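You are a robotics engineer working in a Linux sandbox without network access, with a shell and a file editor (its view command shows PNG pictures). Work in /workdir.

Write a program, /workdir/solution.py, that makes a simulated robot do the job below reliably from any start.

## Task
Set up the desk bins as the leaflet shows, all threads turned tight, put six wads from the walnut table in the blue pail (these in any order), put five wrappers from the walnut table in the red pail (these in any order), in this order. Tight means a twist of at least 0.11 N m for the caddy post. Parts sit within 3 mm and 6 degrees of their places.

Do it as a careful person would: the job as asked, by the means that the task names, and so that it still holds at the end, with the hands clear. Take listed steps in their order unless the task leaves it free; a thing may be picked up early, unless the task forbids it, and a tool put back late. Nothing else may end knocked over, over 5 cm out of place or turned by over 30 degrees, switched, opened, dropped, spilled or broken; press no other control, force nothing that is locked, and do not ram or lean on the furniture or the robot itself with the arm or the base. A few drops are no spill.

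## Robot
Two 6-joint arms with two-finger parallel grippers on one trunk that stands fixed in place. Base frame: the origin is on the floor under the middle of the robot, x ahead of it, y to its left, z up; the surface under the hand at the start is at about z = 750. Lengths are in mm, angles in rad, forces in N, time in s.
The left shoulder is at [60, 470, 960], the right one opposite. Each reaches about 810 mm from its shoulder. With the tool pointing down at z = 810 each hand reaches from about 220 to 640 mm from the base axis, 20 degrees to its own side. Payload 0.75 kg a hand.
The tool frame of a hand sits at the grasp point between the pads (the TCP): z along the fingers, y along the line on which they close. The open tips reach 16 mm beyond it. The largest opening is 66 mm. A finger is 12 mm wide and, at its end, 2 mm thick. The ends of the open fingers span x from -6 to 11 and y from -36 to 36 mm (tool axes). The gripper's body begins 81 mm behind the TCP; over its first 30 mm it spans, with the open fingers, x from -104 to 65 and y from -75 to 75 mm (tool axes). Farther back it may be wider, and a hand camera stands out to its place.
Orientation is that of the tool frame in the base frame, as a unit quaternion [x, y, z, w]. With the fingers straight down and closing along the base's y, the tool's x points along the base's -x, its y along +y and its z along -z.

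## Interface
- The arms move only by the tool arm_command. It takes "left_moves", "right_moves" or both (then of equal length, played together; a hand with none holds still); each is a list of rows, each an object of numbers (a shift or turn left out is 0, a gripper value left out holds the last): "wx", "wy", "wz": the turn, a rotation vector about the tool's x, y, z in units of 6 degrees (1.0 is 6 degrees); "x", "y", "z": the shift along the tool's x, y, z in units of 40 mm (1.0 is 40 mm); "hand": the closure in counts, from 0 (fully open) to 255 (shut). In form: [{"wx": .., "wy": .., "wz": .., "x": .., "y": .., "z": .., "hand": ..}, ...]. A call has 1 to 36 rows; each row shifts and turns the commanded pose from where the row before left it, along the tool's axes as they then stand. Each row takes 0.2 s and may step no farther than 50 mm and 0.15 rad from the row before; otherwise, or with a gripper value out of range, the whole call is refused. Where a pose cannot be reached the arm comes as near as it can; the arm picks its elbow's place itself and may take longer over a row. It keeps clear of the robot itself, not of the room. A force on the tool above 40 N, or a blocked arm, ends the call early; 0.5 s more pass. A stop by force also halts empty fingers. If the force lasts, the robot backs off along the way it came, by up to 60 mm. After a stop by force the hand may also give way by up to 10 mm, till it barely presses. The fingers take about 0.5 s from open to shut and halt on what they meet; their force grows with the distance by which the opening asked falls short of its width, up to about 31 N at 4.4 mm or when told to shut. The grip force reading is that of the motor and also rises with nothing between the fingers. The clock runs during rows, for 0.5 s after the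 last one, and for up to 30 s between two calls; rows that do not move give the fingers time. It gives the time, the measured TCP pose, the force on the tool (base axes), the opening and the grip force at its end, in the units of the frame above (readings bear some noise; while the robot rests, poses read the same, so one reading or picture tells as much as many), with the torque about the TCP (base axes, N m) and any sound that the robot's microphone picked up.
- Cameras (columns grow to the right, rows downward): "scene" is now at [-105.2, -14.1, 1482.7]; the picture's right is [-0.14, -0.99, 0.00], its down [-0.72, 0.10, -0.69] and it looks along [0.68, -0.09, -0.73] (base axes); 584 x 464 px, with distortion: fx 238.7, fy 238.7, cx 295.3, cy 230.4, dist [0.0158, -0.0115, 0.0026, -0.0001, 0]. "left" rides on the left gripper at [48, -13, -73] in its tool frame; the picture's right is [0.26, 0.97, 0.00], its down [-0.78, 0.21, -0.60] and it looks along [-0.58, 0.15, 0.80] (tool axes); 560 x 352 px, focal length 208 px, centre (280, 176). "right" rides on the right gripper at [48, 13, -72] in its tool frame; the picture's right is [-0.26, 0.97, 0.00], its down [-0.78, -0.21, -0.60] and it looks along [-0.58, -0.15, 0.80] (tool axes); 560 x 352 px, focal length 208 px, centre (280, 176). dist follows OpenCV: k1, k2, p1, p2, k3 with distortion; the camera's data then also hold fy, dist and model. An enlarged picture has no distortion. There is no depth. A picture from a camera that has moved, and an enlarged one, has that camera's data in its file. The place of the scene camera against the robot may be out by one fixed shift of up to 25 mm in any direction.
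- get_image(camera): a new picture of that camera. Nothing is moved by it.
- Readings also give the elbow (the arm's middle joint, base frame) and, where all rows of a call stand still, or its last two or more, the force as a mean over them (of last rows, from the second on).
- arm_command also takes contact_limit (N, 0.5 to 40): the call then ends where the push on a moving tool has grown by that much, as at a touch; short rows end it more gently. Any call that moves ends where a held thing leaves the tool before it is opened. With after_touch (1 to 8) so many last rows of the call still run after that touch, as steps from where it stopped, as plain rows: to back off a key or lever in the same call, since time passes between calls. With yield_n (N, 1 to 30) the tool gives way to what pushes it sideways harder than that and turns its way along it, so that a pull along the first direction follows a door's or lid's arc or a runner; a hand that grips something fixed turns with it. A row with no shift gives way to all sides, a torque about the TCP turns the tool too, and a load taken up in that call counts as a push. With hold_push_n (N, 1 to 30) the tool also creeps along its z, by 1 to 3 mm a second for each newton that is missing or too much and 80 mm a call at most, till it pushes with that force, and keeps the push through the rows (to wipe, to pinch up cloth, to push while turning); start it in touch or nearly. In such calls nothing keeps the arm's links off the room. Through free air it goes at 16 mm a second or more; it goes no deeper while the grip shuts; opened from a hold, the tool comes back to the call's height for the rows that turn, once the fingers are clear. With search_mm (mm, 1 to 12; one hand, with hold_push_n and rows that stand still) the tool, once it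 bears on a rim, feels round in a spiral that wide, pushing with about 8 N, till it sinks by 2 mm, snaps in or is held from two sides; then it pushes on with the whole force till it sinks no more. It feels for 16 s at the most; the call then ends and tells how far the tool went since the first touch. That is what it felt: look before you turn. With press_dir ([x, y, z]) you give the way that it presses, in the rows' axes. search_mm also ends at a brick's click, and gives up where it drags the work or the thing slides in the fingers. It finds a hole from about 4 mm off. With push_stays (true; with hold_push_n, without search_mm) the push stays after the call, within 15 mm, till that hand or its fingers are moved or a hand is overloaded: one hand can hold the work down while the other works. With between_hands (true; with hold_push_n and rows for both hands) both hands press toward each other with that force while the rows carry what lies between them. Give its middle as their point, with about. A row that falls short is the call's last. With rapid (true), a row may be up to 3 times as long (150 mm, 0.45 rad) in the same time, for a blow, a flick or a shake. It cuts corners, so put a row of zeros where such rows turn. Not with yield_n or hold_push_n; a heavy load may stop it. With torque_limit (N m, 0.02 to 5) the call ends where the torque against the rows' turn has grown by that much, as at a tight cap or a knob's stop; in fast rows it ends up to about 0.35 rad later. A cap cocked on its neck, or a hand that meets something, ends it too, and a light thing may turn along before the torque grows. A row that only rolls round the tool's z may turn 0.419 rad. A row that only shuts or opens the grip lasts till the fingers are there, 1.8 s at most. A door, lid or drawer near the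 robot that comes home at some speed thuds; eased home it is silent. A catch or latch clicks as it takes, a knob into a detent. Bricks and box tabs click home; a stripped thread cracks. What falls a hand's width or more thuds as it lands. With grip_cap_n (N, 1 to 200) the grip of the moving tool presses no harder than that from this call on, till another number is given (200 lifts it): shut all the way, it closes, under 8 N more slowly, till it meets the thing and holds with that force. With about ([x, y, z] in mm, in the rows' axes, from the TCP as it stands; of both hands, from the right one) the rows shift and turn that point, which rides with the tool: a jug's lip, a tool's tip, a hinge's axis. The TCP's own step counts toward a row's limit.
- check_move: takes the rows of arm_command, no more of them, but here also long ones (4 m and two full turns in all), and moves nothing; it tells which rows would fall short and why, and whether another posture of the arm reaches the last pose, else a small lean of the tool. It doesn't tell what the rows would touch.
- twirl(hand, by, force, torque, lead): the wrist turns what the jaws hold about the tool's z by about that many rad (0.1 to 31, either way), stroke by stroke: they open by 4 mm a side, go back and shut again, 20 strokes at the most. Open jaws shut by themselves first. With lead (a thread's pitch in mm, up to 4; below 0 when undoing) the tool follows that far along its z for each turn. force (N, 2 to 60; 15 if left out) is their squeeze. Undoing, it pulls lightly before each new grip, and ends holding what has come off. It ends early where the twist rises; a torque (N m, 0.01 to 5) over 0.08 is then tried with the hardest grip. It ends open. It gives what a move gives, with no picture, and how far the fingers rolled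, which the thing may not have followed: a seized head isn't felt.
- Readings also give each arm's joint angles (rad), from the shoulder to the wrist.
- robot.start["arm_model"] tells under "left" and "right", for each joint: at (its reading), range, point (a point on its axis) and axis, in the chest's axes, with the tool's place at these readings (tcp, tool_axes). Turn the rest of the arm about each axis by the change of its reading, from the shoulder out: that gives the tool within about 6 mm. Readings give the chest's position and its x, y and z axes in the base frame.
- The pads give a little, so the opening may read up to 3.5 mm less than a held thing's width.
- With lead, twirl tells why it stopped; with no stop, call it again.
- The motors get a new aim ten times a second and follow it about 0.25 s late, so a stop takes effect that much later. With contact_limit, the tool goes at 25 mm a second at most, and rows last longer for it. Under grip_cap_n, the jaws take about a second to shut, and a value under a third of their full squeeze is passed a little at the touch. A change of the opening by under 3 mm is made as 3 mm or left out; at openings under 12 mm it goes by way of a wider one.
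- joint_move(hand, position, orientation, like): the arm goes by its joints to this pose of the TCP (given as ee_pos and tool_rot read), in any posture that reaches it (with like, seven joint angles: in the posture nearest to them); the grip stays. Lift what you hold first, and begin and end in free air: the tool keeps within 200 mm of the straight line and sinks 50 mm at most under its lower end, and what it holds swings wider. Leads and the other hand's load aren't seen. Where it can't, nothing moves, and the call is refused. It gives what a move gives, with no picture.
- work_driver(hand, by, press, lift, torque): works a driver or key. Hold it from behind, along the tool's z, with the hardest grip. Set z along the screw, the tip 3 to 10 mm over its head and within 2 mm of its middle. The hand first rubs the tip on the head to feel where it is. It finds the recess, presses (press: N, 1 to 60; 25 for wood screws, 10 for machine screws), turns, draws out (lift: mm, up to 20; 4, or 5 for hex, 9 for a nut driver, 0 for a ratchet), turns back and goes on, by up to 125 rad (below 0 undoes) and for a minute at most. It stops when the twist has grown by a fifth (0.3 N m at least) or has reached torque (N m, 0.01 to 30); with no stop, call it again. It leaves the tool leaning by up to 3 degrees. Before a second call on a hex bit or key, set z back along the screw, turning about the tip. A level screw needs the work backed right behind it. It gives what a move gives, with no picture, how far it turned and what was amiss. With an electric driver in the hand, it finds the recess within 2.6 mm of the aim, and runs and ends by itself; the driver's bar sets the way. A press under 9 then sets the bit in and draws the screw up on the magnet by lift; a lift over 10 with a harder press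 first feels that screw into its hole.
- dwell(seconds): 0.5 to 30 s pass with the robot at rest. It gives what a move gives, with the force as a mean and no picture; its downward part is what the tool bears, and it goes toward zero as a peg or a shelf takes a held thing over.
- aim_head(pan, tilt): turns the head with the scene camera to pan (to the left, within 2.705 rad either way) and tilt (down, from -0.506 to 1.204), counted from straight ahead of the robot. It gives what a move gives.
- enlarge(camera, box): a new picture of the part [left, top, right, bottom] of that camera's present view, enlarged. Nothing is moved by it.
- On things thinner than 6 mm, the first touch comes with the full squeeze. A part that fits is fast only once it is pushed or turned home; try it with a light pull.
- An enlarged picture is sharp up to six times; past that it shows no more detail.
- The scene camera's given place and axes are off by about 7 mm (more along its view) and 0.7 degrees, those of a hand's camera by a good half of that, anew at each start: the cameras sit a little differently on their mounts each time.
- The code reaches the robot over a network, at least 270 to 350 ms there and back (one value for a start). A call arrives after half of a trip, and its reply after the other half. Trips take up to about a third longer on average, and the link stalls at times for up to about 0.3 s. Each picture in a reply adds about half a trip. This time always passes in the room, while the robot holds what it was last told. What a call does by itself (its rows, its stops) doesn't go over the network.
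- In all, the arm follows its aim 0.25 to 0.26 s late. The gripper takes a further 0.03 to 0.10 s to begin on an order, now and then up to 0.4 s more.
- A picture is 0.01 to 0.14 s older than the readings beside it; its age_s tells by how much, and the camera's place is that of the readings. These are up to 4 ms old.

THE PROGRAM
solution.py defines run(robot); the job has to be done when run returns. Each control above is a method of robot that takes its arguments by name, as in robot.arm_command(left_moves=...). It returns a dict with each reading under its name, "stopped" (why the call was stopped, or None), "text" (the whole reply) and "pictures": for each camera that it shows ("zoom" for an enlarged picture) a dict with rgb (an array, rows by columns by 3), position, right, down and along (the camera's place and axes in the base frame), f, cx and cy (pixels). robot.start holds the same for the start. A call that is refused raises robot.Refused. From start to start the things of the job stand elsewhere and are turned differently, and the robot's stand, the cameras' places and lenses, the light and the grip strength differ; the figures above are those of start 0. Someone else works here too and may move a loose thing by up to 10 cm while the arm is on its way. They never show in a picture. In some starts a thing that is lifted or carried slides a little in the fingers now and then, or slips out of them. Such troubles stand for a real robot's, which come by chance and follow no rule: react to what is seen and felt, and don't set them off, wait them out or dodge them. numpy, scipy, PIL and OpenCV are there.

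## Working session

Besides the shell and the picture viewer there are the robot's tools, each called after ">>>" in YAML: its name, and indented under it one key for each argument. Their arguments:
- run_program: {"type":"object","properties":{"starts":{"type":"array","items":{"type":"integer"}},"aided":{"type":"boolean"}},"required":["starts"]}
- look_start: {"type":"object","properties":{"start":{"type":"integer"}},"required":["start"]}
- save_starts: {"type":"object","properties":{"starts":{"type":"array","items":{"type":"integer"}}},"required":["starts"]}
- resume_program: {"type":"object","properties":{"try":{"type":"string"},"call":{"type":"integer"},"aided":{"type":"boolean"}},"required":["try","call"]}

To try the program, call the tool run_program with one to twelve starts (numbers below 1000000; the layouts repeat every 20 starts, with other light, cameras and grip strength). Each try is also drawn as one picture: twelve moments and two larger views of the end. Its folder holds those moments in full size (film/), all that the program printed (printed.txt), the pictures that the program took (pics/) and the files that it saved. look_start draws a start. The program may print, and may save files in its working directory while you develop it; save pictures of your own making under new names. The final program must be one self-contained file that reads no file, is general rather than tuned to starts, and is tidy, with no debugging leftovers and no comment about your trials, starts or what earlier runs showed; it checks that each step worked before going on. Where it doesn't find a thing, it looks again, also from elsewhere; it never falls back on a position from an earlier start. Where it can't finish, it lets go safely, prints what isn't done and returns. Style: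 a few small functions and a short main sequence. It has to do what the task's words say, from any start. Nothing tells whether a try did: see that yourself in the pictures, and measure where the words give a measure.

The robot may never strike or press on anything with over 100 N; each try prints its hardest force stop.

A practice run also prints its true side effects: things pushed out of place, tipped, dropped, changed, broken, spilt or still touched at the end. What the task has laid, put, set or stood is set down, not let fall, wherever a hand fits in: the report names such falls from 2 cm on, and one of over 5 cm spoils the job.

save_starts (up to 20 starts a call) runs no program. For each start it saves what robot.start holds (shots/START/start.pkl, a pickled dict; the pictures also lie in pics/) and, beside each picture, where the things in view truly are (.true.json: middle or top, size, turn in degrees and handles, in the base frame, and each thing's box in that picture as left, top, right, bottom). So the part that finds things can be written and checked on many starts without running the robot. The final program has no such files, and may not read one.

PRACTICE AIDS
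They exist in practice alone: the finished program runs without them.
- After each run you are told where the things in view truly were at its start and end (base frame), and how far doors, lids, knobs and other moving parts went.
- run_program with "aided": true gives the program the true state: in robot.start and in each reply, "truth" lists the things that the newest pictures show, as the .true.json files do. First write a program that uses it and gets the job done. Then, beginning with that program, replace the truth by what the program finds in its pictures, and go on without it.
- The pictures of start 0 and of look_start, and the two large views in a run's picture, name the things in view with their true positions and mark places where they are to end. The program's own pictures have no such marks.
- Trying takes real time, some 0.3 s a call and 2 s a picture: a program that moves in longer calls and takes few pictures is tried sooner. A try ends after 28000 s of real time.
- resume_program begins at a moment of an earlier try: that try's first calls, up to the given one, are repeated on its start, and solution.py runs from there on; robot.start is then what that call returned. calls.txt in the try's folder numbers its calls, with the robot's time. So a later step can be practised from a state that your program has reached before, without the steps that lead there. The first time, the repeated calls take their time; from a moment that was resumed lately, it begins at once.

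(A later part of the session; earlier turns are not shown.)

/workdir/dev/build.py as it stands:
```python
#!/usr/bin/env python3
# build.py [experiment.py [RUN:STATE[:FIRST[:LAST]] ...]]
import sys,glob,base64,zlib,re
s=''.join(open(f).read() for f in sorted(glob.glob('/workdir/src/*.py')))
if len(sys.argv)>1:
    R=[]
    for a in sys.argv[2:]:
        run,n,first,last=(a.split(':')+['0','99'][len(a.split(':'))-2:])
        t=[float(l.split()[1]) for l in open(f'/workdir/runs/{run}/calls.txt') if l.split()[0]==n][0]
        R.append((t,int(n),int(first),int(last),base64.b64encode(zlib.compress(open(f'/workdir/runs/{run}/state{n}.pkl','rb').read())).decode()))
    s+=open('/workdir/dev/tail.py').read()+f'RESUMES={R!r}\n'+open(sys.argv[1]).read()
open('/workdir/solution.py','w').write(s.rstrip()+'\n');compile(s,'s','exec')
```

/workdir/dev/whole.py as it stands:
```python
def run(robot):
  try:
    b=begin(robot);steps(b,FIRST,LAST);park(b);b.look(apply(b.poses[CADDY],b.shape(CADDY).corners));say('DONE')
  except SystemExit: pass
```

```bash
cd /workdir; cat src/72_* src/75_* src/85_*
```

```text
# ---------------------------------------------------------------- raking litter that the fingers cannot take

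RAKE_OPENING, RAKE_LIFT = 18.0, slide(z=30)
BEHIND = ((0, 5, 2), (0, -1, 2), (-20, 0, 2), (20, 0, 2))  # the fingertips' place beside a piece's middle, behind its end and above the table
ON_TOP = ((0, -11, 6), (0, -22, 12))
RAKINGS = [(lean, *touchdown) for touchdowns in (BEHIND, ON_TOP) for lean in (0, 25 * DEG, 42 * DEG) for touchdown in touchdowns]


def raking_poses(bench, arm, track, least_lean):
    """Tool poses that lead both fingertips abreast along a track, leaning as far as the reach demands; or None."""
    lean = np.maximum(np.interp(distance(track, arm.shoulder), (570, 690, 740), (0, 32 * DEG, 52 * DEG)), least_lean)
    heading, roll = block(np.arange(-75, 76, 15) * DEG if least_lean else (0,), ALL_ROUND).T[..., None]
    tools = slide(*track[:, :3, 3].T) @ spin(Z, arm.bearing(track) + heading) @ DOWN @ spin(Y, -lean) @ spin(Z, roll) @ slide(z=-16)
    angles = arm.angles_for(np.stack([tools, RAKE_LIFT @ tools @ slide(z=-35)], 2))
    free = leeway(angles).min((1, 2)) * (abs(np.diff(angles, axis=1)).max((1, 2, 3)) < 0.8)
    askew = abs(tools[:, 0, :3, Y] @ unit((track[-1] - track[0])[:3, 3])) + 2 * abs(tools[:, 0, Z, Y])
    rows = np.flatnonzero((free > 0) & (askew < 0.7))
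    gaps = Room(bench.kit(), bench.leaflet + [3, 0]).clearance(arm, angles[rows], RAKE_OPENING, enough=12)
    gaps = gaps.reshape(-1, 2 * len(track)).min(1)
    merit = np.where(gaps > 4, 1 + gaps / 12 + np.minimum(free[rows], 0.3) - askew[rows], 0)
    return tools[rows[merit.argmax()]] if merit.any() else None


def rake(bench, arm, tools):
    """Sets the fingertips down behind a piece of litter, or on it, and draws it along with them."""
    if distance(arm.shoulder, tools[-1]) > distance(arm.shoulder, tools[0]) - 20:
        tools = slide(z=3.5) @ tools  # fingertips that are pushed over the table dig in
    park(bench, but=arm)
    arm.grip(RAKE_OPENING)
    travel(bench, arm, arm.angles_for(RAKE_LIFT @ tools[0] @ slide(z=-35)))
    arm.go(RAKE_LIFT @ tools[0])
    arm.go(tools[0], 8, contact_limit=20)
    arm.relax()
    tools = slide(z=max((arm.pose - tools[0])[2, 3] - 4, 0)) @ tools
    arm.follow(arm.angles_for(tools[1:], LOWEST[2]), 12, push=1, contact_limit=25)
    arm.go(RAKE_LIFT @ arm.pose)
    arm.grip(66)
    look_round(bench)


def rake_free(bench, piece):
    """Rakes a piece of litter to the nearest spot where it can be taken; gives False if there is no way."""
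    if piece not in bench.poses:
        return False
    watcher = hover_over(bench, bench.poses[piece], (190, 270))
    if watcher and not examine(bench, watcher, piece) and choose(bench, piece, grips_of(piece), bench.arms):
        return True
    start, kit = bench.poses[piece], Room(bench.kit(), bench.leaflet)
    spots = free_spots(bench, piece, start[:2, 3] + bench.vary(15, 2))
    spots = spots[in_easy_reach(bench.left, spots, 560) | in_easy_reach(bench.right, spots, 560)]
    ways = spots - start[:2, 3]
    kinds = np.c_[np.arctan2(*ways.T[::-1]) // (8 * DEG), np.linalg.norm(ways, axis=1) // 50]
    tracks = (between(start, on_table(*spot, yaw_of(start)), 6) for spot in spots[np.sort(np.unique(kinds, axis=0, return_index=True)[1])])
    clear = itertools.islice((track for track in tracks if stays_clear(kit, track, circle(piece.radius, 10, count=12))), 50)
    for (lean, beside, gap, height), track in itertools.product(RAKINGS + bench.vary(1.5, 4) * [0, 1, 1, 0], clear):
        back = unit((track[0] - track[-1])[:3, 3])
        behind = back * (np.linalg.norm(back @ start[:3, :3] * piece.corners.max(0)) + gap) + np.cross(back, [0, 0, beside])
        for arm in sorted(bench.arms, key=lambda arm: distance(arm.shoulder, start)):
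            tools = raking_poses(bench, arm, slide(*behind[:2], height) @ track, lean)
            if tools is not None and choose(bench, piece, grips_of(piece), bench.arms, start=track[-1]):
                rake(bench, arm, tools)
                return True
    return False

# ---------------------------------------------------------------- bringing the caddy within reach of both arms

WORK_X, WORK_YAW, TURNING_X = 346.0, -90 * DEG, 400.0
BY_BOTH_WELLS = Grips(from_above(slide(0, WELL_Y, 28) @ spin(Z, np.pi / 2), LEANS[2:-2]), 66, (50, 60))
BY_ONE_WALL = Grips(resting(from_above(slide([[-WELL_X], [WELL_X]], WELL_Y) @ all_round(54.5, 0)) @ MID_PAD, 0, PLATE + 5), 26, (2.5, 10))
BY_ONE_WALL.drawbacks = np.linalg.norm(BY_ONE_WALL.poses[:, :2, 3], axis=1) / 40
FOOTPRINT = box_points((-150, 150), (-74, 74), (10, 25))


def workplace(bench):
    """The caddy's place: as far to the right of the middle as the right hand needs to stand upright over the post."""
    places = on_table(WORK_X, np.arange(0, -61, -5), WORK_YAW)
    elbow = bench.right.angles_for(places @ SEATS[POST] @ GRIPS['post'].upright().poses[0] @ slide(z=-HEADROOM))[:, 2]
    return places[np.argmax(np.minimum(elbow, 0.62))]


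def turn_to_go(pose):
    return wrap(WORK_YAW - yaw_of(pose))


def caddy_lane(pose, goal):
    """The outline of the ground that the caddy will cross, and that the hands need beside it."""
    areas = [apply(pose, FOOTPRINT * [1.1, 1, 1]), apply(goal, FOOTPRINT * [1.25, 1.2, 1])]
    if abs(turn_to_go(pose)) > 35 * DEG:
        areas.append(circle(180, 0, TURNING_X))
    return cv2.convexHull(np.vstack(areas)[:, :2].astype(np.float32))[:, 0]


def clear_lane(bench):
    """Moves the small things out of the caddy's way as far as it can, each to the side of the arm that will need it."""
    lane = caddy_lane(bench.poses[CADDY], workplace(bench))
    behind = bench.poses[CADDY][0, 3] + 40
    for _ in range(20):
        in_way = [part for part, pose in bench.poses.items() if part is not CADDY and part is not RACK and not part.sunk
                  and depth_in(lane, pose[None, :2, 3])[0] > -min(part.radius, 30) and pose[0, 3] < behind]
        if not (any(move_aside(bench, part, lane, wanted) for wanted in (True, False) for part in in_way)
                or any(rake_free(bench, part) for part in in_way if part not in LOOSE)):
            return


def move_aside(bench, part, lane, to_its_side):
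    arm = bench.arm_for(part)
    spots = free_spots(bench, part, np.array([330, 330 * arm.sign]) if to_its_side else bench.poses[part][:2, 3], lane)
    return shift_to(bench, part, spots[in_easy_reach(arm, spots)] if to_its_side else spots, lambda place: True)


def next_stages(pose, goal):
    """Where the caddy might go next and by which grips, the best first."""
    x, y, yaw, turn = pose[0, 3], pose[1, 3], yaw_of(pose), turn_to_go(pose)
    if abs(turn) < 35 * DEG:
        yield goal, BY_BOTH_WELLS
        if x < TURNING_X + 40:
            yield goal, BY_ONE_WALL
    else:
        for grips, share in itertools.product((BY_BOTH_WELLS, BY_ONE_WALL), (1, 0.5)):
            if x < TURNING_X + 40:
                yield on_table(TURNING_X, 0, yaw + share * np.clip(turn, -100 * DEG, 100 * DEG)), grips
        yield on_table(TURNING_X, 0, yaw), BY_BOTH_WELLS
    for grips, step, share in itertools.product((BY_BOTH_WELLS, BY_ONE_WALL), (130, 70), (1, 0.4)):
        if x > TURNING_X + 20:
            yield on_table(max(x - step, TURNING_X), y * share, yaw), grips
    yield on_table(x + 15, y + np.sign(y) * 40, yaw), BY_ONE_WALL


def drag_once(bench):
    """Takes the caddy a stage on; litter that could not be cleared is pushed along if there is no way past it."""
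    for passed_over in ((CADDY,), (CADDY, *bench.litter('wad', 'wrapper'))):
        others = bench.room(dict.fromkeys(passed_over))
        for goal, grips in next_stages(bench.poses[CADDY], workplace(bench)):
            if stays_clear(others, between(bench.poses[CADDY], goal), FOOTPRINT) and lead_to(bench, CADDY, grips, goal):
                return bench.place_caddy(bench.poses[CADDY])
    raise Trouble('there is no way to draw the caddy nearer')


def fetch_caddy(bench, slack):
    for _ in range(8):
        look_round(bench)
        if (abs(change_between(bench.poses[CADDY], workplace(bench))) < slack * np.array([7, 12, 1, 1, 1, 5 * DEG])).all():
            return
        clear_lane(bench)
        drag_once(bench)
    raise Trouble('the caddy does not come to its place')


# ---------------------------------------------------------------- the litter

DEPTHS = np.arange(-45, 46, 5)
SWING = np.outer(np.linspace(25, 0, 18) * DEG, [1, 0, 0, 0, 0, 0])


def way_into(bench, arm, pail, opening):
    """Joint angles that bring the load over the pail, the tool's pose in its mouth, and how deep it can go with this opening.

    The arm swings in from behind the bins and low over the rim, so that the load passes over no other pail.
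    """
    mouth, room = seat(bench, pail) @ slide(z=124), bench.room()
    lean, roll = block(np.array([0, 8, 13, 16, 19, 22, 28, 36]) * DEG, ALL_ROUND).T
    tools = slide(*mouth[:3, 3]) @ spin(Z, arm.bearing(mouth)) @ DOWN @ spin(Y, -lean) @ spin(Z, roll)
    angles = arm.angles_for(tools[:, None] @ slide(z=DEPTHS))
    gaps = room.clearance(arm, angles, opening, load_points(arm), 8).reshape(len(tools), -1)
    steps = ((leeway(angles) > 0.05) & (gaps > 6)).cumprod(1).sum(1)
    swings = arm.angles_for(clear_of_knob(bench, mouth) @ inverse(mouth) @ tools @ slide(z=DEPTHS[0]))[:, None] + arm.sign * SWING
    spare = room.clearance(arm, swings, arm.opening, load_points(arm), 16).reshape(len(tools), -1).min(1)
    clear = (spare > 7) & (leeway(swings).min(1) > 0.02)
    best = np.argmax(np.where(steps > 6, steps + 0.6 * spare * clear - 0.5 * abs(angles[:, 0, 5] - arm.angles[5]), -99))
    if steps[best] <= 6:
        raise Trouble(f'the {arm.side} hand does not reach into the {pail.name}')
    return swings[best] if clear[best] else angles[best, :1], tools[best], DEPTHS[steps[best] - 1]


def put_in_pail(bench, arm, pail):
    """Lowers the load into the pail as far as the fingers have room, and lets go."""
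    opening = min(arm.opening + 10, 66)
    way, mouth, depth = way_into(bench, arm, pail, opening)
    park(bench)
    try:
        travel(bench, arm, *way)
        mouth = check_caddy(bench, arm) @ mouth
        arm.go(mouth @ slide(z=depth), 10)
    except Trouble:
        if arm.load or distance(arm.pose, mouth) > 60:
            raise
        return  # what slips out over the pail falls into it
    arm.grip(opening)
    arm.load = None
    arm.go(mouth @ slide(z=-35))
    arm.grip(66)


def take_nearest(bench, name, grips, arms):
    """Goes for the nearest piece of this kind that the first of the arms can take, or else the second; gives False if there is none."""
    for arm in arms:
        for piece in sorted(bench.litter(name), key=lambda piece: distance(bench.poses[piece], arm.shoulder)):
            choice = choose(bench, piece, grips, [arm])
            if choice:
                take(bench, arm, piece, grips, choice[1])
                return True
    return False


def tackle(bench, name, pail):
    """Takes a known piece of this kind, or rakes one to where it can be taken; gives False if there is none."""
    arms = bench.arms if pail is BLUE_PAIL else bench.arms[::-1]
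    return (take_nearest(bench, name, GRIPS[name], arms)
            or bench.failures % 3 < 2 and any(rake_free(bench, piece) for piece in bench.litter(name))
            or take_nearest(bench, name, ASLANT, arms))


def seek(bench, name, pail, lookouts):
    """Looks for a piece to tackle: with the scene camera, and then with the hands' cameras from the lookouts."""
    look_round(bench)
    for lookout in lookouts:
        if tackle(bench, name, pail):
            return True
        look_down_on(bench, lookout)
    return tackle(bench, name, pail)


def loaded_arm(bench):
    return next((arm for arm in bench.arms if arm.load), None)


def bin_piece(bench, name, pail):
    for _ in range(8):
        if loaded_arm(bench):
            return put_in_pail(bench, loaded_arm(bench), pail)
        if not (tackle(bench, name, pail) or seek(bench, name, pail, LOOKOUTS)):
            raise Trouble(f'no further {name} is to be had')
    raise Trouble(f'the {name} could not be taken')


def bin_strays(bench, name, pail):
    """Looks the table over, also behind the bins, for pieces of this kind that have not stayed in the pail."""
    for _ in range(8):
        if loaded_arm(bench):
            put_in_pail(bench, loaded_arm(bench), pail)
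        elif not seek(bench, name, pail, LOOKOUTS[:1]):
            return
    raise Trouble(f'a {name} is still on the table')
```

```bash
cd /workdir; python3 dev/build.py dev/whole.py
```

```text
(no output)
```

>>> run_program:
  starts: [128,132,133,135,136,138,139,140,142,143,145,146]
  aided: true

```text
start 128: the program ran to its end; ended at 1538 s after 832 calls; force stops 0; side effects: none; picture: runs/086_start128/film.png
truly, at the start (base frame, mm): bin caddy middle [543.0, 66.0, 765.0], turned -92.0 degrees; blue pail middle [627.0, 370.0, 810.0], turned -75.0 degrees; blue sign middle [508.0, -359.0, 779.0], turned -100.0 degrees; red pail middle [672.0, -171.0, 810.0], turned -88.0 degrees; red sign middle [473.0, -353.0, 779.0], turned -100.0 degrees; caddy post middle [542.0, -365.0, 834.0], turned 80.0 degrees; carrying knob middle [519.0, 256.0, 767.0], turned 97.0 degrees; yellow pail ring middle [689.0, 575.0, 758.0], turned -68.0 degrees; green pail ring middle [709.0, -332.0, 758.0], turned -171.0 degrees; wad middle [349.0, -28.0, 763.0], turned -51.0 degrees; wad middle [314.0, -171.0, 762.0], turned 49.0 degrees; wad middle [385.0, 81.0, 762.0], turned -55.0 degrees; wad middle [440.0, 399.0, 761.0], turned -155.0 degrees; wad middle [677.0, 164.0, 763.0], turned -98.0 degrees; wad middle [451.0, -194.0, 763.0], turned -12.0 degrees; wrapper middle [415.0, 254.0, 760.0], turned -86.0 degrees
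truly, at the end (base frame, mm): bin caddy middle [339.0, -4.0, 765.0], turned -92.0 degrees; blue pail middle [355.0, 74.0, 818.0], turned -91.0 degrees; blue sign middle [280.0, 77.0, 779.0], turned -92.0 degrees; red pail middle [350.0, -86.0, 818.0], turned -93.0 degrees; red sign middle [275.0, -83.0, 779.0], turned -92.0 degrees; caddy post middle [353.0, -5.0, 842.0], turned 23.0 degrees; carrying knob middle [353.0, -5.0, 923.0], turned 5.0 degrees; yellow pail ring middle [355.0, 74.0, 874.0], turned -159.0 degrees; green pail ring middle [350.0, -86.0, 874.0], turned -175.0 degrees; wad middle [349.0, 42.0, 777.0], turned 154.0 degrees; blue pail top [355.0, 74.0, 762.0], turned -91.0 degrees; wad middle [377.0, 62.0, 782.0], turned -7.0 degrees; wad middle [358.0, 85.0, 774.0], turned 26.0 degrees; wad middle [389.0, 67.0, 808.0], turned 67.0 degrees; wad middle [348.0, 88.0, 796.0], turned -128.0 degrees; wrapper middle [368.0, -97.0, 789.0], turned 113.0 degrees
[832] DONE

start 132: the program ran to its end; ended at 1495 s after 881 calls; force stops 1, the hardest at 40 N; side effects: none; picture: runs/086_start132/film.png
truly, at the start (base frame, mm): bin caddy middle [548.0, 138.0, 765.0], turned -86.0 degrees; blue pail middle [610.0, 420.0, 810.0], turned -93.0 degrees; blue sign middle [444.0, -240.0, 779.0], turned -83.0 degrees; red pail middle [618.0, -115.0, 810.0], turned -78.0 degrees; red sign middle [409.0, -244.0, 779.0], turned -83.0 degrees; caddy post middle [479.0, -236.0, 834.0], turned 97.0 degrees; carrying knob middle [285.0, 470.0, 767.0], turned -160.0 degrees; yellow pail ring middle [765.0, 590.0, 758.0], turned 92.0 degrees; green pail ring middle [593.0, -308.0, 758.0], turned -9.0 degrees; wad middle [401.0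, 279.0, 761.0], turned -126.0 degrees; wad middle [300.0, -237.0, 762.0], turned -152.0 degrees; wad middle [414.0, -1.0, 763.0], turned -40.0 degrees; wad middle [396.0, 196.0, 763.0], turned -177.0 degrees; wad middle [669.0, 130.0, 763.0], turned -102.0 degrees; wad middle [335.0, 253.0, 762.0], turned 96.0 degrees; wrapper middle [339.0, -165.0, 760.0], turned -6.0 degrees
truly, at the end (base frame, mm): bin caddy middle [345.0, -2.0, 765.0], turned -92.0 degrees; blue pail middle [362.0, 77.0, 818.0], turned -94.0 degrees; blue sign middle [287.0, 79.0, 779.0], turned -92.0 degrees; red pail middle [355.0, -82.0, 818.0], turned -95.0 degrees; red sign middle [282.0, -79.0, 779.0], turned -92.0 degrees; caddy post middle [359.0, -2.0, 842.0], turned 122.0 degrees; carrying knob middle [359.0, -2.0, 923.0], turned 34.0 degrees; yellow pail ring middle [362.0, 77.0, 874.0], turned -3.0 degrees; green pail ring middle [355.0, -82.0, 874.0], turned 50.0 degrees; wad middle [339.0, 50.0, 780.0], turned -39.0 degrees; wad middle [361.0, 81.0, 775.0], turned -81.0 degrees; wad middle [391.0, 75.0, 777.0], turned -95.0 degrees; wad middle [361.0, 66.0, 797.0], turned -19.0 degrees; wad middle [359.0, 112.0, 793.0], turned -178.0 degrees; wad middle [373.0, 91.0, 806.0], turned 0.0 degrees; wrapper middle [385.0, -61.0, 786.0], turned -136.0 degrees
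[292] trouble mount knob . : the fingers missed the knob
[306] trouble mount knob . : the fingers met something on their way to the knob
[320] trouble mount knob . : the fingers met something on their way to the knob
[334] trouble mount knob . : the fingers met something on their way to the knob
[828] trouble bin_piece wrapper red pail : the wrapper did not come up
[881] DONE

start 133: the program ran to its end; ended at 1456 s after 846 calls; force stops 0; side effects: none; picture: runs/086_start133/film.png
truly, at the start (base frame, mm): bin caddy middle [532.0, -54.0, 765.0], turned -92.0 degrees; blue pail middle [544.0, 191.0, 810.0], turned -90.0 degrees; blue sign middle [408.0, -463.0, 779.0], turned -107.0 degrees; red pail middle [613.0, -331.0, 810.0], turned -99.0 degrees; red sign middle [374.0, -453.0, 779.0], turned -107.0 degrees; caddy post middle [441.0, -473.0, 834.0], turned 73.0 degrees; carrying knob middle [434.0, 273.0, 767.0], turned -155.0 degrees; yellow pail ring middle [622.0, 403.0, 758.0], turned 112.0 degrees; green pail ring middle [682.0, -524.0, 758.0], turned 27.0 degrees; wad middle [319.0, 50.0, 762.0], turned -96.0 degrees; wad middle [669.0, 135.0, 762.0], turned -44.0 degrees; wad middle [673.0, -120.0, 763.0], turned -150.0 degrees; wad middle [301.0, 278.0, 761.0], turned 54.0 degrees; wad middle [403.0, -160.0, 763.0], turned -16.0 degrees; wad middle [390.0, 16.0, 763.0], turned -7.0 degrees; wrapper middle [324.0, -218.0, 759.0], turned 81.0 degrees
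truly, at the end (base frame, mm): bin caddy middle [345.0, 1.0, 765.0], turned -93.0 degrees; blue pail middle [363.0, 78.0, 818.0], turned -95.0 degrees; blue sign middle [288.0, 83.0, 779.0], turned -93.0 degrees; red pail middle [355.0, -79.0, 818.0], turned -90.0 degrees; red sign middle [280.0, -75.0, 779.0], turned -93.0 degrees; caddy post middle [359.0, 0.0, 842.0], turned 45.0 degrees; carrying knob middle [359.0, 0.0, 923.0], turned 142.0 degrees; yellow pail ring middle [363.0, 78.0, 874.0], turned 47.0 degrees; green pail ring middle [355.0, -79.0, 874.0], turned 111.0 degrees; wad middle [357.0, 83.0, 774.0], turned -154.0 degrees; blue pail top [363.0, 78.0, 762.0], turned -95.0 degrees; wad middle [335.0, 59.0, 782.0], turned -79.0 degrees; wad middle [372.0, 52.0, 775.0], turned -143.0 degrees; wad middle [386.0, 103.0, 777.0], turned -39.0 degrees; wad middle [348.0, 108.0, 782.0], turned -133.0 degrees; wad middle [369.0, 92.0, 801.0], turned 79.0 degrees
[75] trouble fetch_caddy 1 : the wad has slipped out of the fingers
[575] trouble mount blue sign . : row 1 steps farther than a row can; nothing moved
[846] DONE

start 135: the program ran to its end; ended at 1787 s after 1064 calls; force stops 0; side effects: none; picture: runs/086_start135/film.png
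truly, at the start (base frame, mm): bin caddy middle [541.0, 157.0, 765.0], turned -91.0 degrees; blue pail middle [634.0, 401.0, 810.0], turned 177.0 degrees; blue sign middle [433.0, -292.0, 779.0], turned -95.0 degrees; red pail middle [647.0, -118.0, 810.0], turned -102.0 degrees; red sign middle [399.0, -288.0, 779.0], turned -95.0 degrees; caddy post middle [468.0, -295.0, 834.0], turned 85.0 degrees; carrying knob middle [421.0, 554.0, 767.0], turned -155.0 degrees; yellow pail ring middle [680.0, 618.0, 758.0], turned 145.0 degrees; green pail ring middle [614.0, -314.0, 758.0], turned -69.0 degrees; wad middle [349.0, 364.0, 763.0], turned 144.0 degrees; wad middle [485.0, 469.0, 761.0], turned 6.0 degrees; wad middle [405.0, 88.0, 763.0], turned -40.0 degrees; wad middle [280.0, -22.0, 762.0], turned 23.0 degrees; wad middle [423.0, 252.0, 763.0], turned 94.0 degrees; wad middle [672.0, 170.0, 762.0], turned -73.0 degrees; wrapper middle [512.0, -44.0, 760.0], turned 173.0 degrees
truly, at the end (base frame, mm): bin caddy middle [344.0, 3.0, 765.0], turned -91.0 degrees; blue pail middle [360.0, 81.0, 818.0], turned -92.0 degrees; blue sign middle [285.0, 83.0, 779.0], turned -91.0 degrees; red pail middle [356.0, -77.0, 818.0], turned -89.0 degrees; red sign middle [282.0, -77.0, 779.0], turned -91.0 degrees; caddy post middle [358.0, 2.0, 842.0], turned -37.0 degrees; carrying knob middle [358.0, 2.0, 923.0], turned 84.0 degrees; yellow pail ring middle [360.0, 81.0, 874.0], turned 22.0 degrees; green pail ring middle [356.0, -77.0, 874.0], turned -10.0 degrees; wad middle [341.0, 107.0, 776.0], turned 36.0 degrees; blue pail top [360.0, 81.0, 762.0], turned -92.0 degrees; wad middle [377.0, 56.0, 775.0], turned -153.0 degrees; wad middle [380.0, 93.0,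 775.0], turned 71.0 degrees; wad middle [332.0, 69.0, 775.0], turned 146.0 degrees; wad middle [356.0, 86.0, 793.0], turned 29.0 degrees; wad middle [350.0, 48.0, 796.0], turned -17.0 degrees
[107] trouble fetch_caddy 1 : the fingers missed the wad
[904] trouble bin_piece wad blue pail : the wad has slipped out of the fingers
[935] trouble bin_strays wad blue pail : the wad is no longer where it was
[947] trouble bin_strays wad blue pail : the wad is no longer where it was
[1064] DONE

start 136: the program ran to its end; ended at 1527 s after 892 calls; force stops 0; side effects: none; picture: runs/086_start136/film.png
truly, at the start (base frame, mm): bin caddy middle [578.0, -4.0, 765.0], turned -92.0 degrees; blue pail middle [613.0, 228.0, 810.0], turned -84.0 degrees; blue sign middle [339.0, -352.0, 779.0], turned -93.0 degrees; red pail middle [612.0, -289.0, 810.0], turned -5.0 degrees; red sign middle [304.0, -350.0, 779.0], turned -93.0 degrees; caddy post middle [374.0, -353.0, 834.0], turned 87.0 degrees; carrying knob middle [460.0, 440.0, 767.0], turned 117.0 degrees; yellow pail ring middle [780.0, 423.0, 758.0], turned -106.0 degrees; green pail ring middle [595.0, -478.0, 758.0], turned -75.0 degrees; wad middle [332.0, 330.0, 761.0], turned 63.0 degrees; wad middle [346.0, -442.0, 763.0], turned 155.0 degrees; wad middle [396.0, 112.0, 763.0], turned -31.0 degrees; wad middle [337.0, -55.0, 762.0], turned -136.0 degrees; wad middle [318.0, 238.0, 762.0], turned -4.0 degrees; wad middle [330.0, 24.0, 763.0], turned -64.0 degrees; wrapper middle [360.0, -214.0, 759.0], turned 109.0 degrees
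truly, at the end (base frame, mm): bin caddy middle [344.0, 8.0, 765.0], turned -91.0 degrees; blue pail middle [357.0, 89.0, 818.0], turned -90.0 degrees; blue sign middle [284.0, 89.0, 779.0], turned -90.0 degrees; red pail middle [357.0, -72.0, 818.0], turned -89.0 degrees; red sign middle [282.0, -71.0, 779.0], turned -91.0 degrees; caddy post middle [358.0, 8.0, 842.0], turned -104.0 degrees; carrying knob middle [358.0, 8.0, 923.0], turned 116.0 degrees; yellow pail ring middle [357.0, 89.0, 874.0], turned -108.0 degrees; green pail ring middle [357.0, -72.0, 874.0], turned -16.0 degrees; wad middle [329.0, 106.0, 778.0], turned 65.0 degrees; blue pail top [357.0, 89.0, 762.0], turned -90.0 degrees; wad middle [358.0, 88.0, 774.0], turned 106.0 degrees; wad middle [332.0, 71.0, 782.0], turned -73.0 degrees; wad middle [390.0, 94.0, 777.0], turned -96.0 degrees; wad middle [361.0, 110.0, 792.0], turned -17.0 degrees; wad middle [382.0, 101.0, 808.0], turned -88.0 degrees
[141] trouble fetch_caddy 1 : the fingers missed the wad
[892] DONE

start 138: the program ran to its end; ended at 1708 s after 983 calls; force stops 1, the hardest at 40 N; side effects: none; picture: runs/086_start138/film.png
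truly, at the start (base frame, mm): bin caddy middle [560.0, -64.0, 765.0], turned -92.0 degrees; blue pail middle [631.0, 233.0, 810.0], turned 83.0 degrees; blue sign middle [445.0, -480.0, 779.0], turned -77.0 degrees; red pail middle [595.0, -305.0, 810.0], turned -90.0 degrees; red sign middle [411.0, -488.0, 779.0], turned -77.0 degrees; caddy post middle [479.0, -472.0, 834.0], turned 103.0 degrees; carrying knob middle [519.0, 252.0, 767.0], turned -67.0 degrees; yellow pail ring middle [620.0, 456.0, 758.0], turned 49.0 degrees; green pail ring middle [597.0, -489.0, 758.0], turned -82.0 degrees; wad middle [426.0, 99.0, 763.0], turned -164.0 degrees; wad middle [433.0, -66.0, 763.0], turned 93.0 degrees; wad middle [362.0, 340.0, 762.0], turned 39.0 degrees; wad middle [283.0, -421.0, 762.0], turned -67.0 degrees; wad middle [298.0, 70.0, 761.0], turned 0.0 degrees; wad middle [481.0, -327.0, 763.0], turned 105.0 degrees; wrapper middle [512.0, 158.0, 760.0], turned 11.0 degrees
truly, at the end (base frame, mm): bin caddy middle [352.0, 18.0, 765.0], turned -93.0 degrees; blue pail middle [370.0, 98.0, 818.0], turned -91.0 degrees; blue sign middle [294.0, 100.0, 779.0], turned -93.0 degrees; red pail middle [362.0, -62.0, 818.0], turned -95.0 degrees; red sign middle [287.0, -58.0, 779.0], turned -93.0 degrees; caddy post middle [365.0, 18.0, 842.0], turned -3.0 degrees; carrying knob middle [365.0, 18.0, 923.0], turned -100.0 degrees; yellow pail ring middle [370.0, 98.0, 874.0], turned -46.0 degrees; green pail ring middle [362.0, -62.0, 874.0], turned 7.0 degrees; wad middle [371.0, 93.0, 773.0], turned -44.0 degrees; blue pail top [370.0, 98.0, 762.0], turned -91.0 degrees; wad middle [340.0, 81.0, 778.0], turned -63.0 degrees; wad middle [349.0, 124.0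, 778.0], turned -144.0 degrees; wad middle [387.0, 120.0, 779.0], turned 16.0 degrees; wad middle [362.0, 98.0, 798.0], turned 80.0 degrees; wad middle [403.0, 88.0, 785.0], turned -103.0 degrees
[845] trouble bin_piece wrapper red pail : the wrapper did not come up
[983] DONE

start 139: the program ran to its end; ended at 1582 s after 851 calls; force stops 0; side effects: none; picture: runs/086_start139/film.png
truly, at the start (base frame, mm): bin caddy middle [549.0, -165.0, 765.0], turned -93.0 degrees; blue pail middle [634.0, 78.0, 810.0], turned -163.0 degrees; blue sign middle [445.0, -542.0, 779.0], turned -100.0 degrees; red pail middle [667.0, -406.0, 810.0], turned -78.0 degrees; red sign middle [411.0, -536.0, 779.0], turned -100.0 degrees; caddy post middle [480.0, -548.0, 834.0], turned 80.0 degrees; carrying knob middle [311.0, 253.0, 767.0], turned 12.0 degrees; yellow pail ring middle [720.0, 292.0, 758.0], turned -65.0 degrees; green pail ring middle [664.0, -601.0, 758.0], turned -129.0 degrees; wad middle [353.0, -372.0, 762.0], turned 125.0 degrees; wad middle [346.0, -266.0, 763.0], turned -19.0 degrees; wad middle [337.0, -587.0, 763.0], turned -158.0 degrees; wad middle [490.0, 124.0, 762.0], turned -113.0 degrees; wad middle [415.0, -152.0, 763.0], turned -15.0 degrees; wad middle [545.0, 405.0, 761.0], turned -171.0 degrees; wrapper middle [348.0, -488.0, 760.0], turned 87.0 degrees
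truly, at the end (base frame, mm): bin caddy middle [352.0, -2.0, 765.0], turned -94.0 degrees; blue pail middle [371.0, 76.0, 818.0], turned -95.0 degrees; blue sign middle [296.0, 82.0, 779.0], turned -94.0 degrees; red pail middle [361.0, -81.0, 818.0], turned -94.0 degrees; red sign middle [286.0, -77.0, 779.0], turned -94.0 degrees; caddy post middle [366.0, -3.0, 842.0], turned -94.0 degrees; carrying knob middle [366.0, -3.0, 923.0], turned 69.0 degrees; yellow pail ring middle [371.0, 76.0, 874.0], turned -131.0 degrees; green pail ring middle [361.0, -81.0, 874.0], turned -11.0 degrees; wad middle [370.0, 45.0, 777.0], turned -171.0 degrees; blue pail top [371.0, 76.0, 762.0], turned -95.0 degrees; wad middle [375.0, 107.0, 774.0], turned -15.0 degrees; wad middle [339.0, 89.0, 776.0], turned 78.0 degrees; wad middle [388.0, 73.0, 776.0], turned 164.0 degrees; wad middle [405.0, 87.0, 798.0], turned -72.0 degrees; wrapper middle [385.0, -54.0, 778.0], turned -50.0 degrees
[851] DONE

start 140: the program ran to its end; ended at 1626 s after 936 calls; force stops 0; side effects: none; picture: runs/086_start140/film.png
truly, at the start (base frame, mm): bin caddy middle [580.0, -99.0, 765.0], turned -88.0 degrees; blue pail middle [664.0, 139.0, 810.0], turned 90.0 degrees; blue sign middle [516.0, -536.0, 779.0], turned -112.0 degrees; red pail middle [629.0, -343.0, 810.0], turned 171.0 degrees; red sign middle [484.0, -523.0, 779.0], turned -112.0 degrees; caddy post middle [549.0, -549.0, 834.0], turned 68.0 degrees; carrying knob middle [599.0, 267.0, 767.0], turned -85.0 degrees; yellow pail ring middle [749.0, 300.0, 758.0], turned -24.0 degrees; green pail ring middle [684.0, -509.0, 758.0], turned 98.0 degrees; wad middle [388.0, -365.0, 763.0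], turned -69.0 degrees; wad middle [368.0, 16.0, 763.0], turned -30.0 degrees; wad middle [478.0, -347.0, 763.0], turned -31.0 degrees; wad middle [297.0, -339.0, 762.0], turned -31.0 degrees; wad middle [430.0, 150.0, 761.0], turned -76.0 degrees; wad middle [348.0, 145.0, 762.0], turned 12.0 degrees; wrapper middle [702.0, -218.0, 760.0], turned 90.0 degrees
truly, at the end (base frame, mm): bin caddy middle [338.0, -6.0, 765.0], turned -91.0 degrees; blue pail middle [354.0, 74.0, 818.0], turned -91.0 degrees; blue sign middle [278.0, 75.0, 779.0], turned -91.0 degrees; red pail middle [352.0, -85.0, 818.0], turned -90.0 degrees; red sign middle [276.0, -85.0, 779.0], turned -91.0 degrees; caddy post middle [352.0, -6.0, 842.0], turned 74.0 degrees; carrying knob middle [352.0, -6.0, 923.0], turned -147.0 degrees; yellow pail ring middle [354.0, 74.0, 874.0], turned -21.0 degrees; green pail ring middle [352.0, -85.0, 874.0], turned -173.0 degrees; wad middle [378.0, 55.0, 779.0], turned 56.0 degrees; blue pail top [354.0, 74.0, 762.0], turned -91.0 degrees; wad middle [330.0, 91.0, 779.0], turned 100.0 degrees; wad middle [356.0, 74.0, 773.0], turned 49.0 degrees; wad middle [377.0, 100.0, 780.0], turned -31.0 degrees; wad middle [357.0, 76.0, 798.0], turned 84.0 degrees; wad middle [339.0, 106.0, 802.0], turned 23.0 degrees
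[339] trouble mount blue pail . : the fingers missed the blue pail
[936] DONE

start 142: the program ran to its end; ended at 1688 s after 1020 calls; force stops 0; side effects: none; picture: runs/086_start142/film.png
truly, at the start (base frame, mm): bin caddy middle [536.0, -160.0, 765.0], turned -90.0 degrees; blue pail middle [643.0, 78.0, 810.0], turned 6.0 degrees; blue sign middle [452.0, -562.0, 779.0], turned -86.0 degrees; red pail middle [632.0, -402.0, 810.0], turned -87.0 degrees; red sign middle [417.0, -565.0, 779.0], turned -86.0 degrees; caddy post middle [486.0, -560.0, 834.0], turned 94.0 degrees; carrying knob middle [436.0, 371.0, 767.0], turned 7.0 degrees; yellow pail ring middle [583.0, 230.0, 758.0], turned -84.0 degrees; green pail ring middle [702.0, -593.0, 758.0], turned -126.0 degrees; wad middle [516.0, 385.0, 761.0], turned 166.0 degrees; wad middle [309.0, -569.0, 762.0], turned 166.0 degrees; wad middle [694.0, -207.0, 763.0], turned 60.0 degrees; wad middle [309.0, 269.0, 762.0], turned 42.0 degrees; wad middle [429.0, 57.0, 763.0], turned 92.0 degrees; wad middle [506.0, -373.0, 763.0], turned -177.0 degrees; wrapper middle [321.0, -173.0, 760.0], turned 150.0 degrees
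truly, at the end (base frame, mm): bin caddy middle [348.0, -4.0, 765.0], turned -93.0 degrees; blue pail middle [366.0, 74.0, 818.0], turned -89.0 degrees; blue sign middle [292.0, 78.0, 779.0], turned -93.0 degrees; red pail middle [359.0, -86.0, 818.0], turned -93.0 degrees; red sign middle [282.0, -80.0, 779.0], turned -93.0 degrees; caddy post middle [362.0, -5.0, 842.0], turned -58.0 degrees; carrying knob middle [362.0, -5.0, 923.0], turned -85.0 degrees; yellow pail ring middle [366.0, 74.0, 874.0], turned -118.0 degrees; green pail ring middle [359.0, -86.0, 874.0], turned -35.0 degrees; wad middle [361.0, 41.0, 778.0], turned 176.0 degrees; blue pail top [366.0, 74.0, 762.0], turned -89.0 degrees; wad middle [365.0, 74.0, 774.0], turned 46.0 degrees; wad middle [392.0, 60.0, 780.0], turned 179.0 degrees; wad middle [367.0, 80.0, 807.0], turned -50.0 degrees; wrapper middle [372.0, -68.0, 778.0], turned 140.0 degrees; red pail top [359.0, -86.0, 762.0], turned -93.0 degrees
[359] trouble mount blue pail . : the fingers met something on their way to the blue pail
[375] trouble mount blue pail . : the fingers met something on their way to the blue pail
[902] trouble bin_piece wrapper red pail : the wrapper has slipped out of the fingers
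[925] trouble bin_piece wrapper red pail : the wrapper could not be taken
[945] trouble bin_piece wrapper red pail : the fingers missed the wrapper
[1020] DONE

start 143: the program ran to its end; ended at 1617 s after 910 calls; force stops 0; side effects: none; picture: runs/086_start143/film.png
truly, at the start (base frame, mm): bin caddy middle [616.0, 103.0, 765.0], turned -85.0 degrees; blue pail middle [640.0, 370.0, 810.0], turned -84.0 degrees; blue sign middle [485.0, -315.0, 779.0], turned -90.0 degrees; red pail middle [687.0, -163.0, 810.0], turned -101.0 degrees; red sign middle [450.0, -315.0, 779.0], turned -90.0 degrees; caddy post middle [520.0, -315.0, 834.0], turned 90.0 degrees; carrying knob middle [576.0, 491.0, 767.0], turned -90.0 degrees; yellow pail ring middle [767.0, 570.0, 758.0], turned -134.0 degrees; green pail ring middle [687.0, -332.0, 758.0], turned -107.0 degrees; wad middle [535.0, 302.0, 763.0], turned -100.0 degrees; wad middle [294.0, 55.0, 763.0], turned 72.0 degrees; wad middle [569.0, -139.0, 763.0], turned -7.0 degrees; wad middle [387.0, 314.0, 762.0], turned 172.0 degrees; wad middle [435.0, 398.0, 761.0], turned -159.0 degrees; wad middle [274.0, -313.0, 762.0], turned -61.0 degrees; wrapper middle [448.0, 513.0, 760.0], turned -126.0 degrees
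truly, at the end (base frame, mm): bin caddy middle [350.0, 7.0, 765.0], turned -91.0 degrees; blue pail middle [368.0, 86.0, 818.0], turned -88.0 degrees; blue sign middle [291.0, 87.0, 779.0], turned -92.0 degrees; red pail middle [361.0, -73.0, 818.0], turned -92.0 degrees; red sign middle [287.0, -71.0, 779.0], turned -91.0 degrees; caddy post middle [364.0, 6.0, 842.0], turned -157.0 degrees; carrying knob middle [364.0, 6.0, 923.0], turned 178.0 degrees; yellow pail ring middle [368.0, 86.0, 874.0], turned 101.0 degrees; green pail ring middle [361.0, -73.0, 874.0], turned -51.0 degrees; wad middle [400.0, 92.0, 778.0], turned 94.0 degrees; blue pail top [368.0, 86.0, 762.0], turned -88.0 degrees; wad middle [368.0, 96.0, 774.0], turned -127.0 degrees; wad middle [339.0, 69.0, 775.0], turned 125.0 degrees; wad middle [372.0, 53.0, 778.0], turned -157.0 degrees; wad middle [372.0, 84.0, 796.0], turned 73.0 degrees; red pail top [361.0, -73.0, 762.0], turned -92.0 degrees
[776] trouble bin_strays wad blue pail : the wad is no longer where it was
[872] trouble bin_piece wrapper red pail : the wrapper has slipped out of the fingers
[910] DONE

start 145: the program ran to its end; ended at 1463 s after 853 calls; force stops 0; side effects: none; picture: runs/086_start145/film.png
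truly, at the start (base frame, mm): bin caddy middle [514.0, 153.0, 765.0], turned -85.0 degrees; blue pail middle [628.0, 412.0, 810.0], turned -114.0 degrees; blue sign middle [377.0, -298.0, 779.0], turned -112.0 degrees; red pail middle [602.0, -98.0, 810.0], turned -178.0 degrees; red sign middle [345.0, -285.0, 779.0], turned -112.0 degrees; caddy post middle [410.0, -311.0, 834.0], turned 68.0 degrees; carrying knob middle [511.0, 457.0, 767.0], turned -2.0 degrees; yellow pail ring middle [669.0, 640.0, 758.0], turned 74.0 degrees; green pail ring middle [730.0, -356.0, 758.0], turned 54.0 degrees; wad middle [424.0, 503.0, 761.0], turned 179.0 degrees; wad middle [683.0, 131.0, 763.0], turned -179.0 degrees; wad middle [301.0, -116.0, 763.0], turned -57.0 degrees; wad middle [409.0, -102.0, 762.0], turned -87.0 degrees; wad middle [374.0, 84.0, 763.0], turned -53.0 degrees; wad middle [280.0, 174.0, 762.0], turned 161.0 degrees; wrapper middle [727.0, -219.0, 760.0], turned 16.0 degrees
truly, at the end (base frame, mm): bin caddy middle [341.0, 0.0, 765.0], turned -93.0 degrees; blue pail middle [357.0, 79.0, 818.0], turned -93.0 degrees; blue sign middle [284.0, 83.0, 779.0], turned -93.0 degrees; red pail middle [351.0, -80.0, 818.0], turned -92.0 degrees; red sign middle [276.0, -76.0, 779.0], turned -93.0 degrees; caddy post middle [355.0, 0.0, 842.0], turned -114.0 degrees; carrying knob middle [355.0, 0.0, 923.0], turned -94.0 degrees; yellow pail ring middle [357.0, 79.0, 874.0], turned -18.0 degrees; green pail ring middle [351.0, -80.0, 874.0], turned 52.0 degrees; wad middle [321.0, 72.0, 783.0], turned 55.0 degrees; blue pail top [357.0, 79.0, 762.0], turned -93.0 degrees; wad middle [361.0, 45.0, 777.0], turned -175.0 degrees; wad middle [338.0,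 106.0, 780.0], turned 38.0 degrees; wad middle [356.0, 69.0, 795.0], turned -179.0 degrees; wad middle [380.0, 105.0, 782.0], turned -24.0 degrees; wrapper middle [349.0, -79.0, 772.0], turned -59.0 degrees
[853] DONE

start 146: the program ran to its end; ended at 1321 s after 778 calls; force stops 0; side effects: none; picture: runs/086_start146/film.png
truly, at the start (base frame, mm): bin caddy middle [537.0, -57.0, 765.0], turned -89.0 degrees; blue pail middle [599.0, 182.0, 810.0], turned -94.0 degrees; blue sign middle [424.0, -507.0, 779.0], turned -109.0 degrees; red pail middle [665.0, -346.0, 810.0], turned -93.0 degrees; red sign middle [391.0, -496.0, 779.0], turned -109.0 degrees; caddy post middle [457.0, -518.0, 834.0], turned 71.0 degrees; carrying knob middle [568.0, 295.0, 767.0], turned 88.0 degrees; yellow pail ring middle [615.0, 452.0, 758.0], turned 149.0 degrees; green pail ring middle [673.0, -549.0, 758.0], turned -168.0 degrees; wad middle [673.0, -131.0, 762.0], turned 105.0 degrees; wad middle [409.0, -277.0, 762.0], turned -145.0 degrees; wad middle [305.0, -287.0, 763.0], turned 164.0 degrees; wad middle [346.0, 339.0, 763.0], turned -81.0 degrees; wad middle [272.0, 10.0, 761.0], turned 76.0 degrees; wad middle [320.0, -168.0, 763.0], turned 167.0 degrees; wrapper middle [361.0, 130.0, 760.0], turned -18.0 degrees
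truly, at the end (base frame, mm): bin caddy middle [346.0, 0.0, 765.0], turned -90.0 degrees; blue pail middle [360.0, 81.0, 818.0], turned -89.0 degrees; blue sign middle [284.0, 79.0, 779.0], turned -90.0 degrees; red pail middle [360.0, -80.0, 818.0], turned -91.0 degrees; red sign middle [286.0, -79.0, 779.0], turned -90.0 degrees; caddy post middle [360.0, 1.0, 842.0], turned -49.0 degrees; carrying knob middle [360.0, 1.0, 923.0], turned 28.0 degrees; yellow pail ring middle [360.0, 81.0, 874.0], turned 65.0 degrees; green pail ring middle [360.0, -80.0, 874.0], turned -82.0 degrees; blue pail top [360.0, 81.0, 762.0], turned -89.0 degrees; wad middle [342.0, 108.0, 777.0], turned -138.0 degrees; wad middle [378.0, 53.0, 776.0], turned -136.0 degrees; wad middle [391.0, 89.0, 781.0], turned -97.0 degrees; wad middle [330.0, 77.0, 780.0], turned 90.0 degrees; wad middle [359.0, 88.0, 800.0], turned -43.0 degrees; wrapper middle [381.0, -76.0, 771.0], turned 96.0 degrees
[352] trouble mount yellow ring . : the fingers missed the yellow ring
[778] DONE
```

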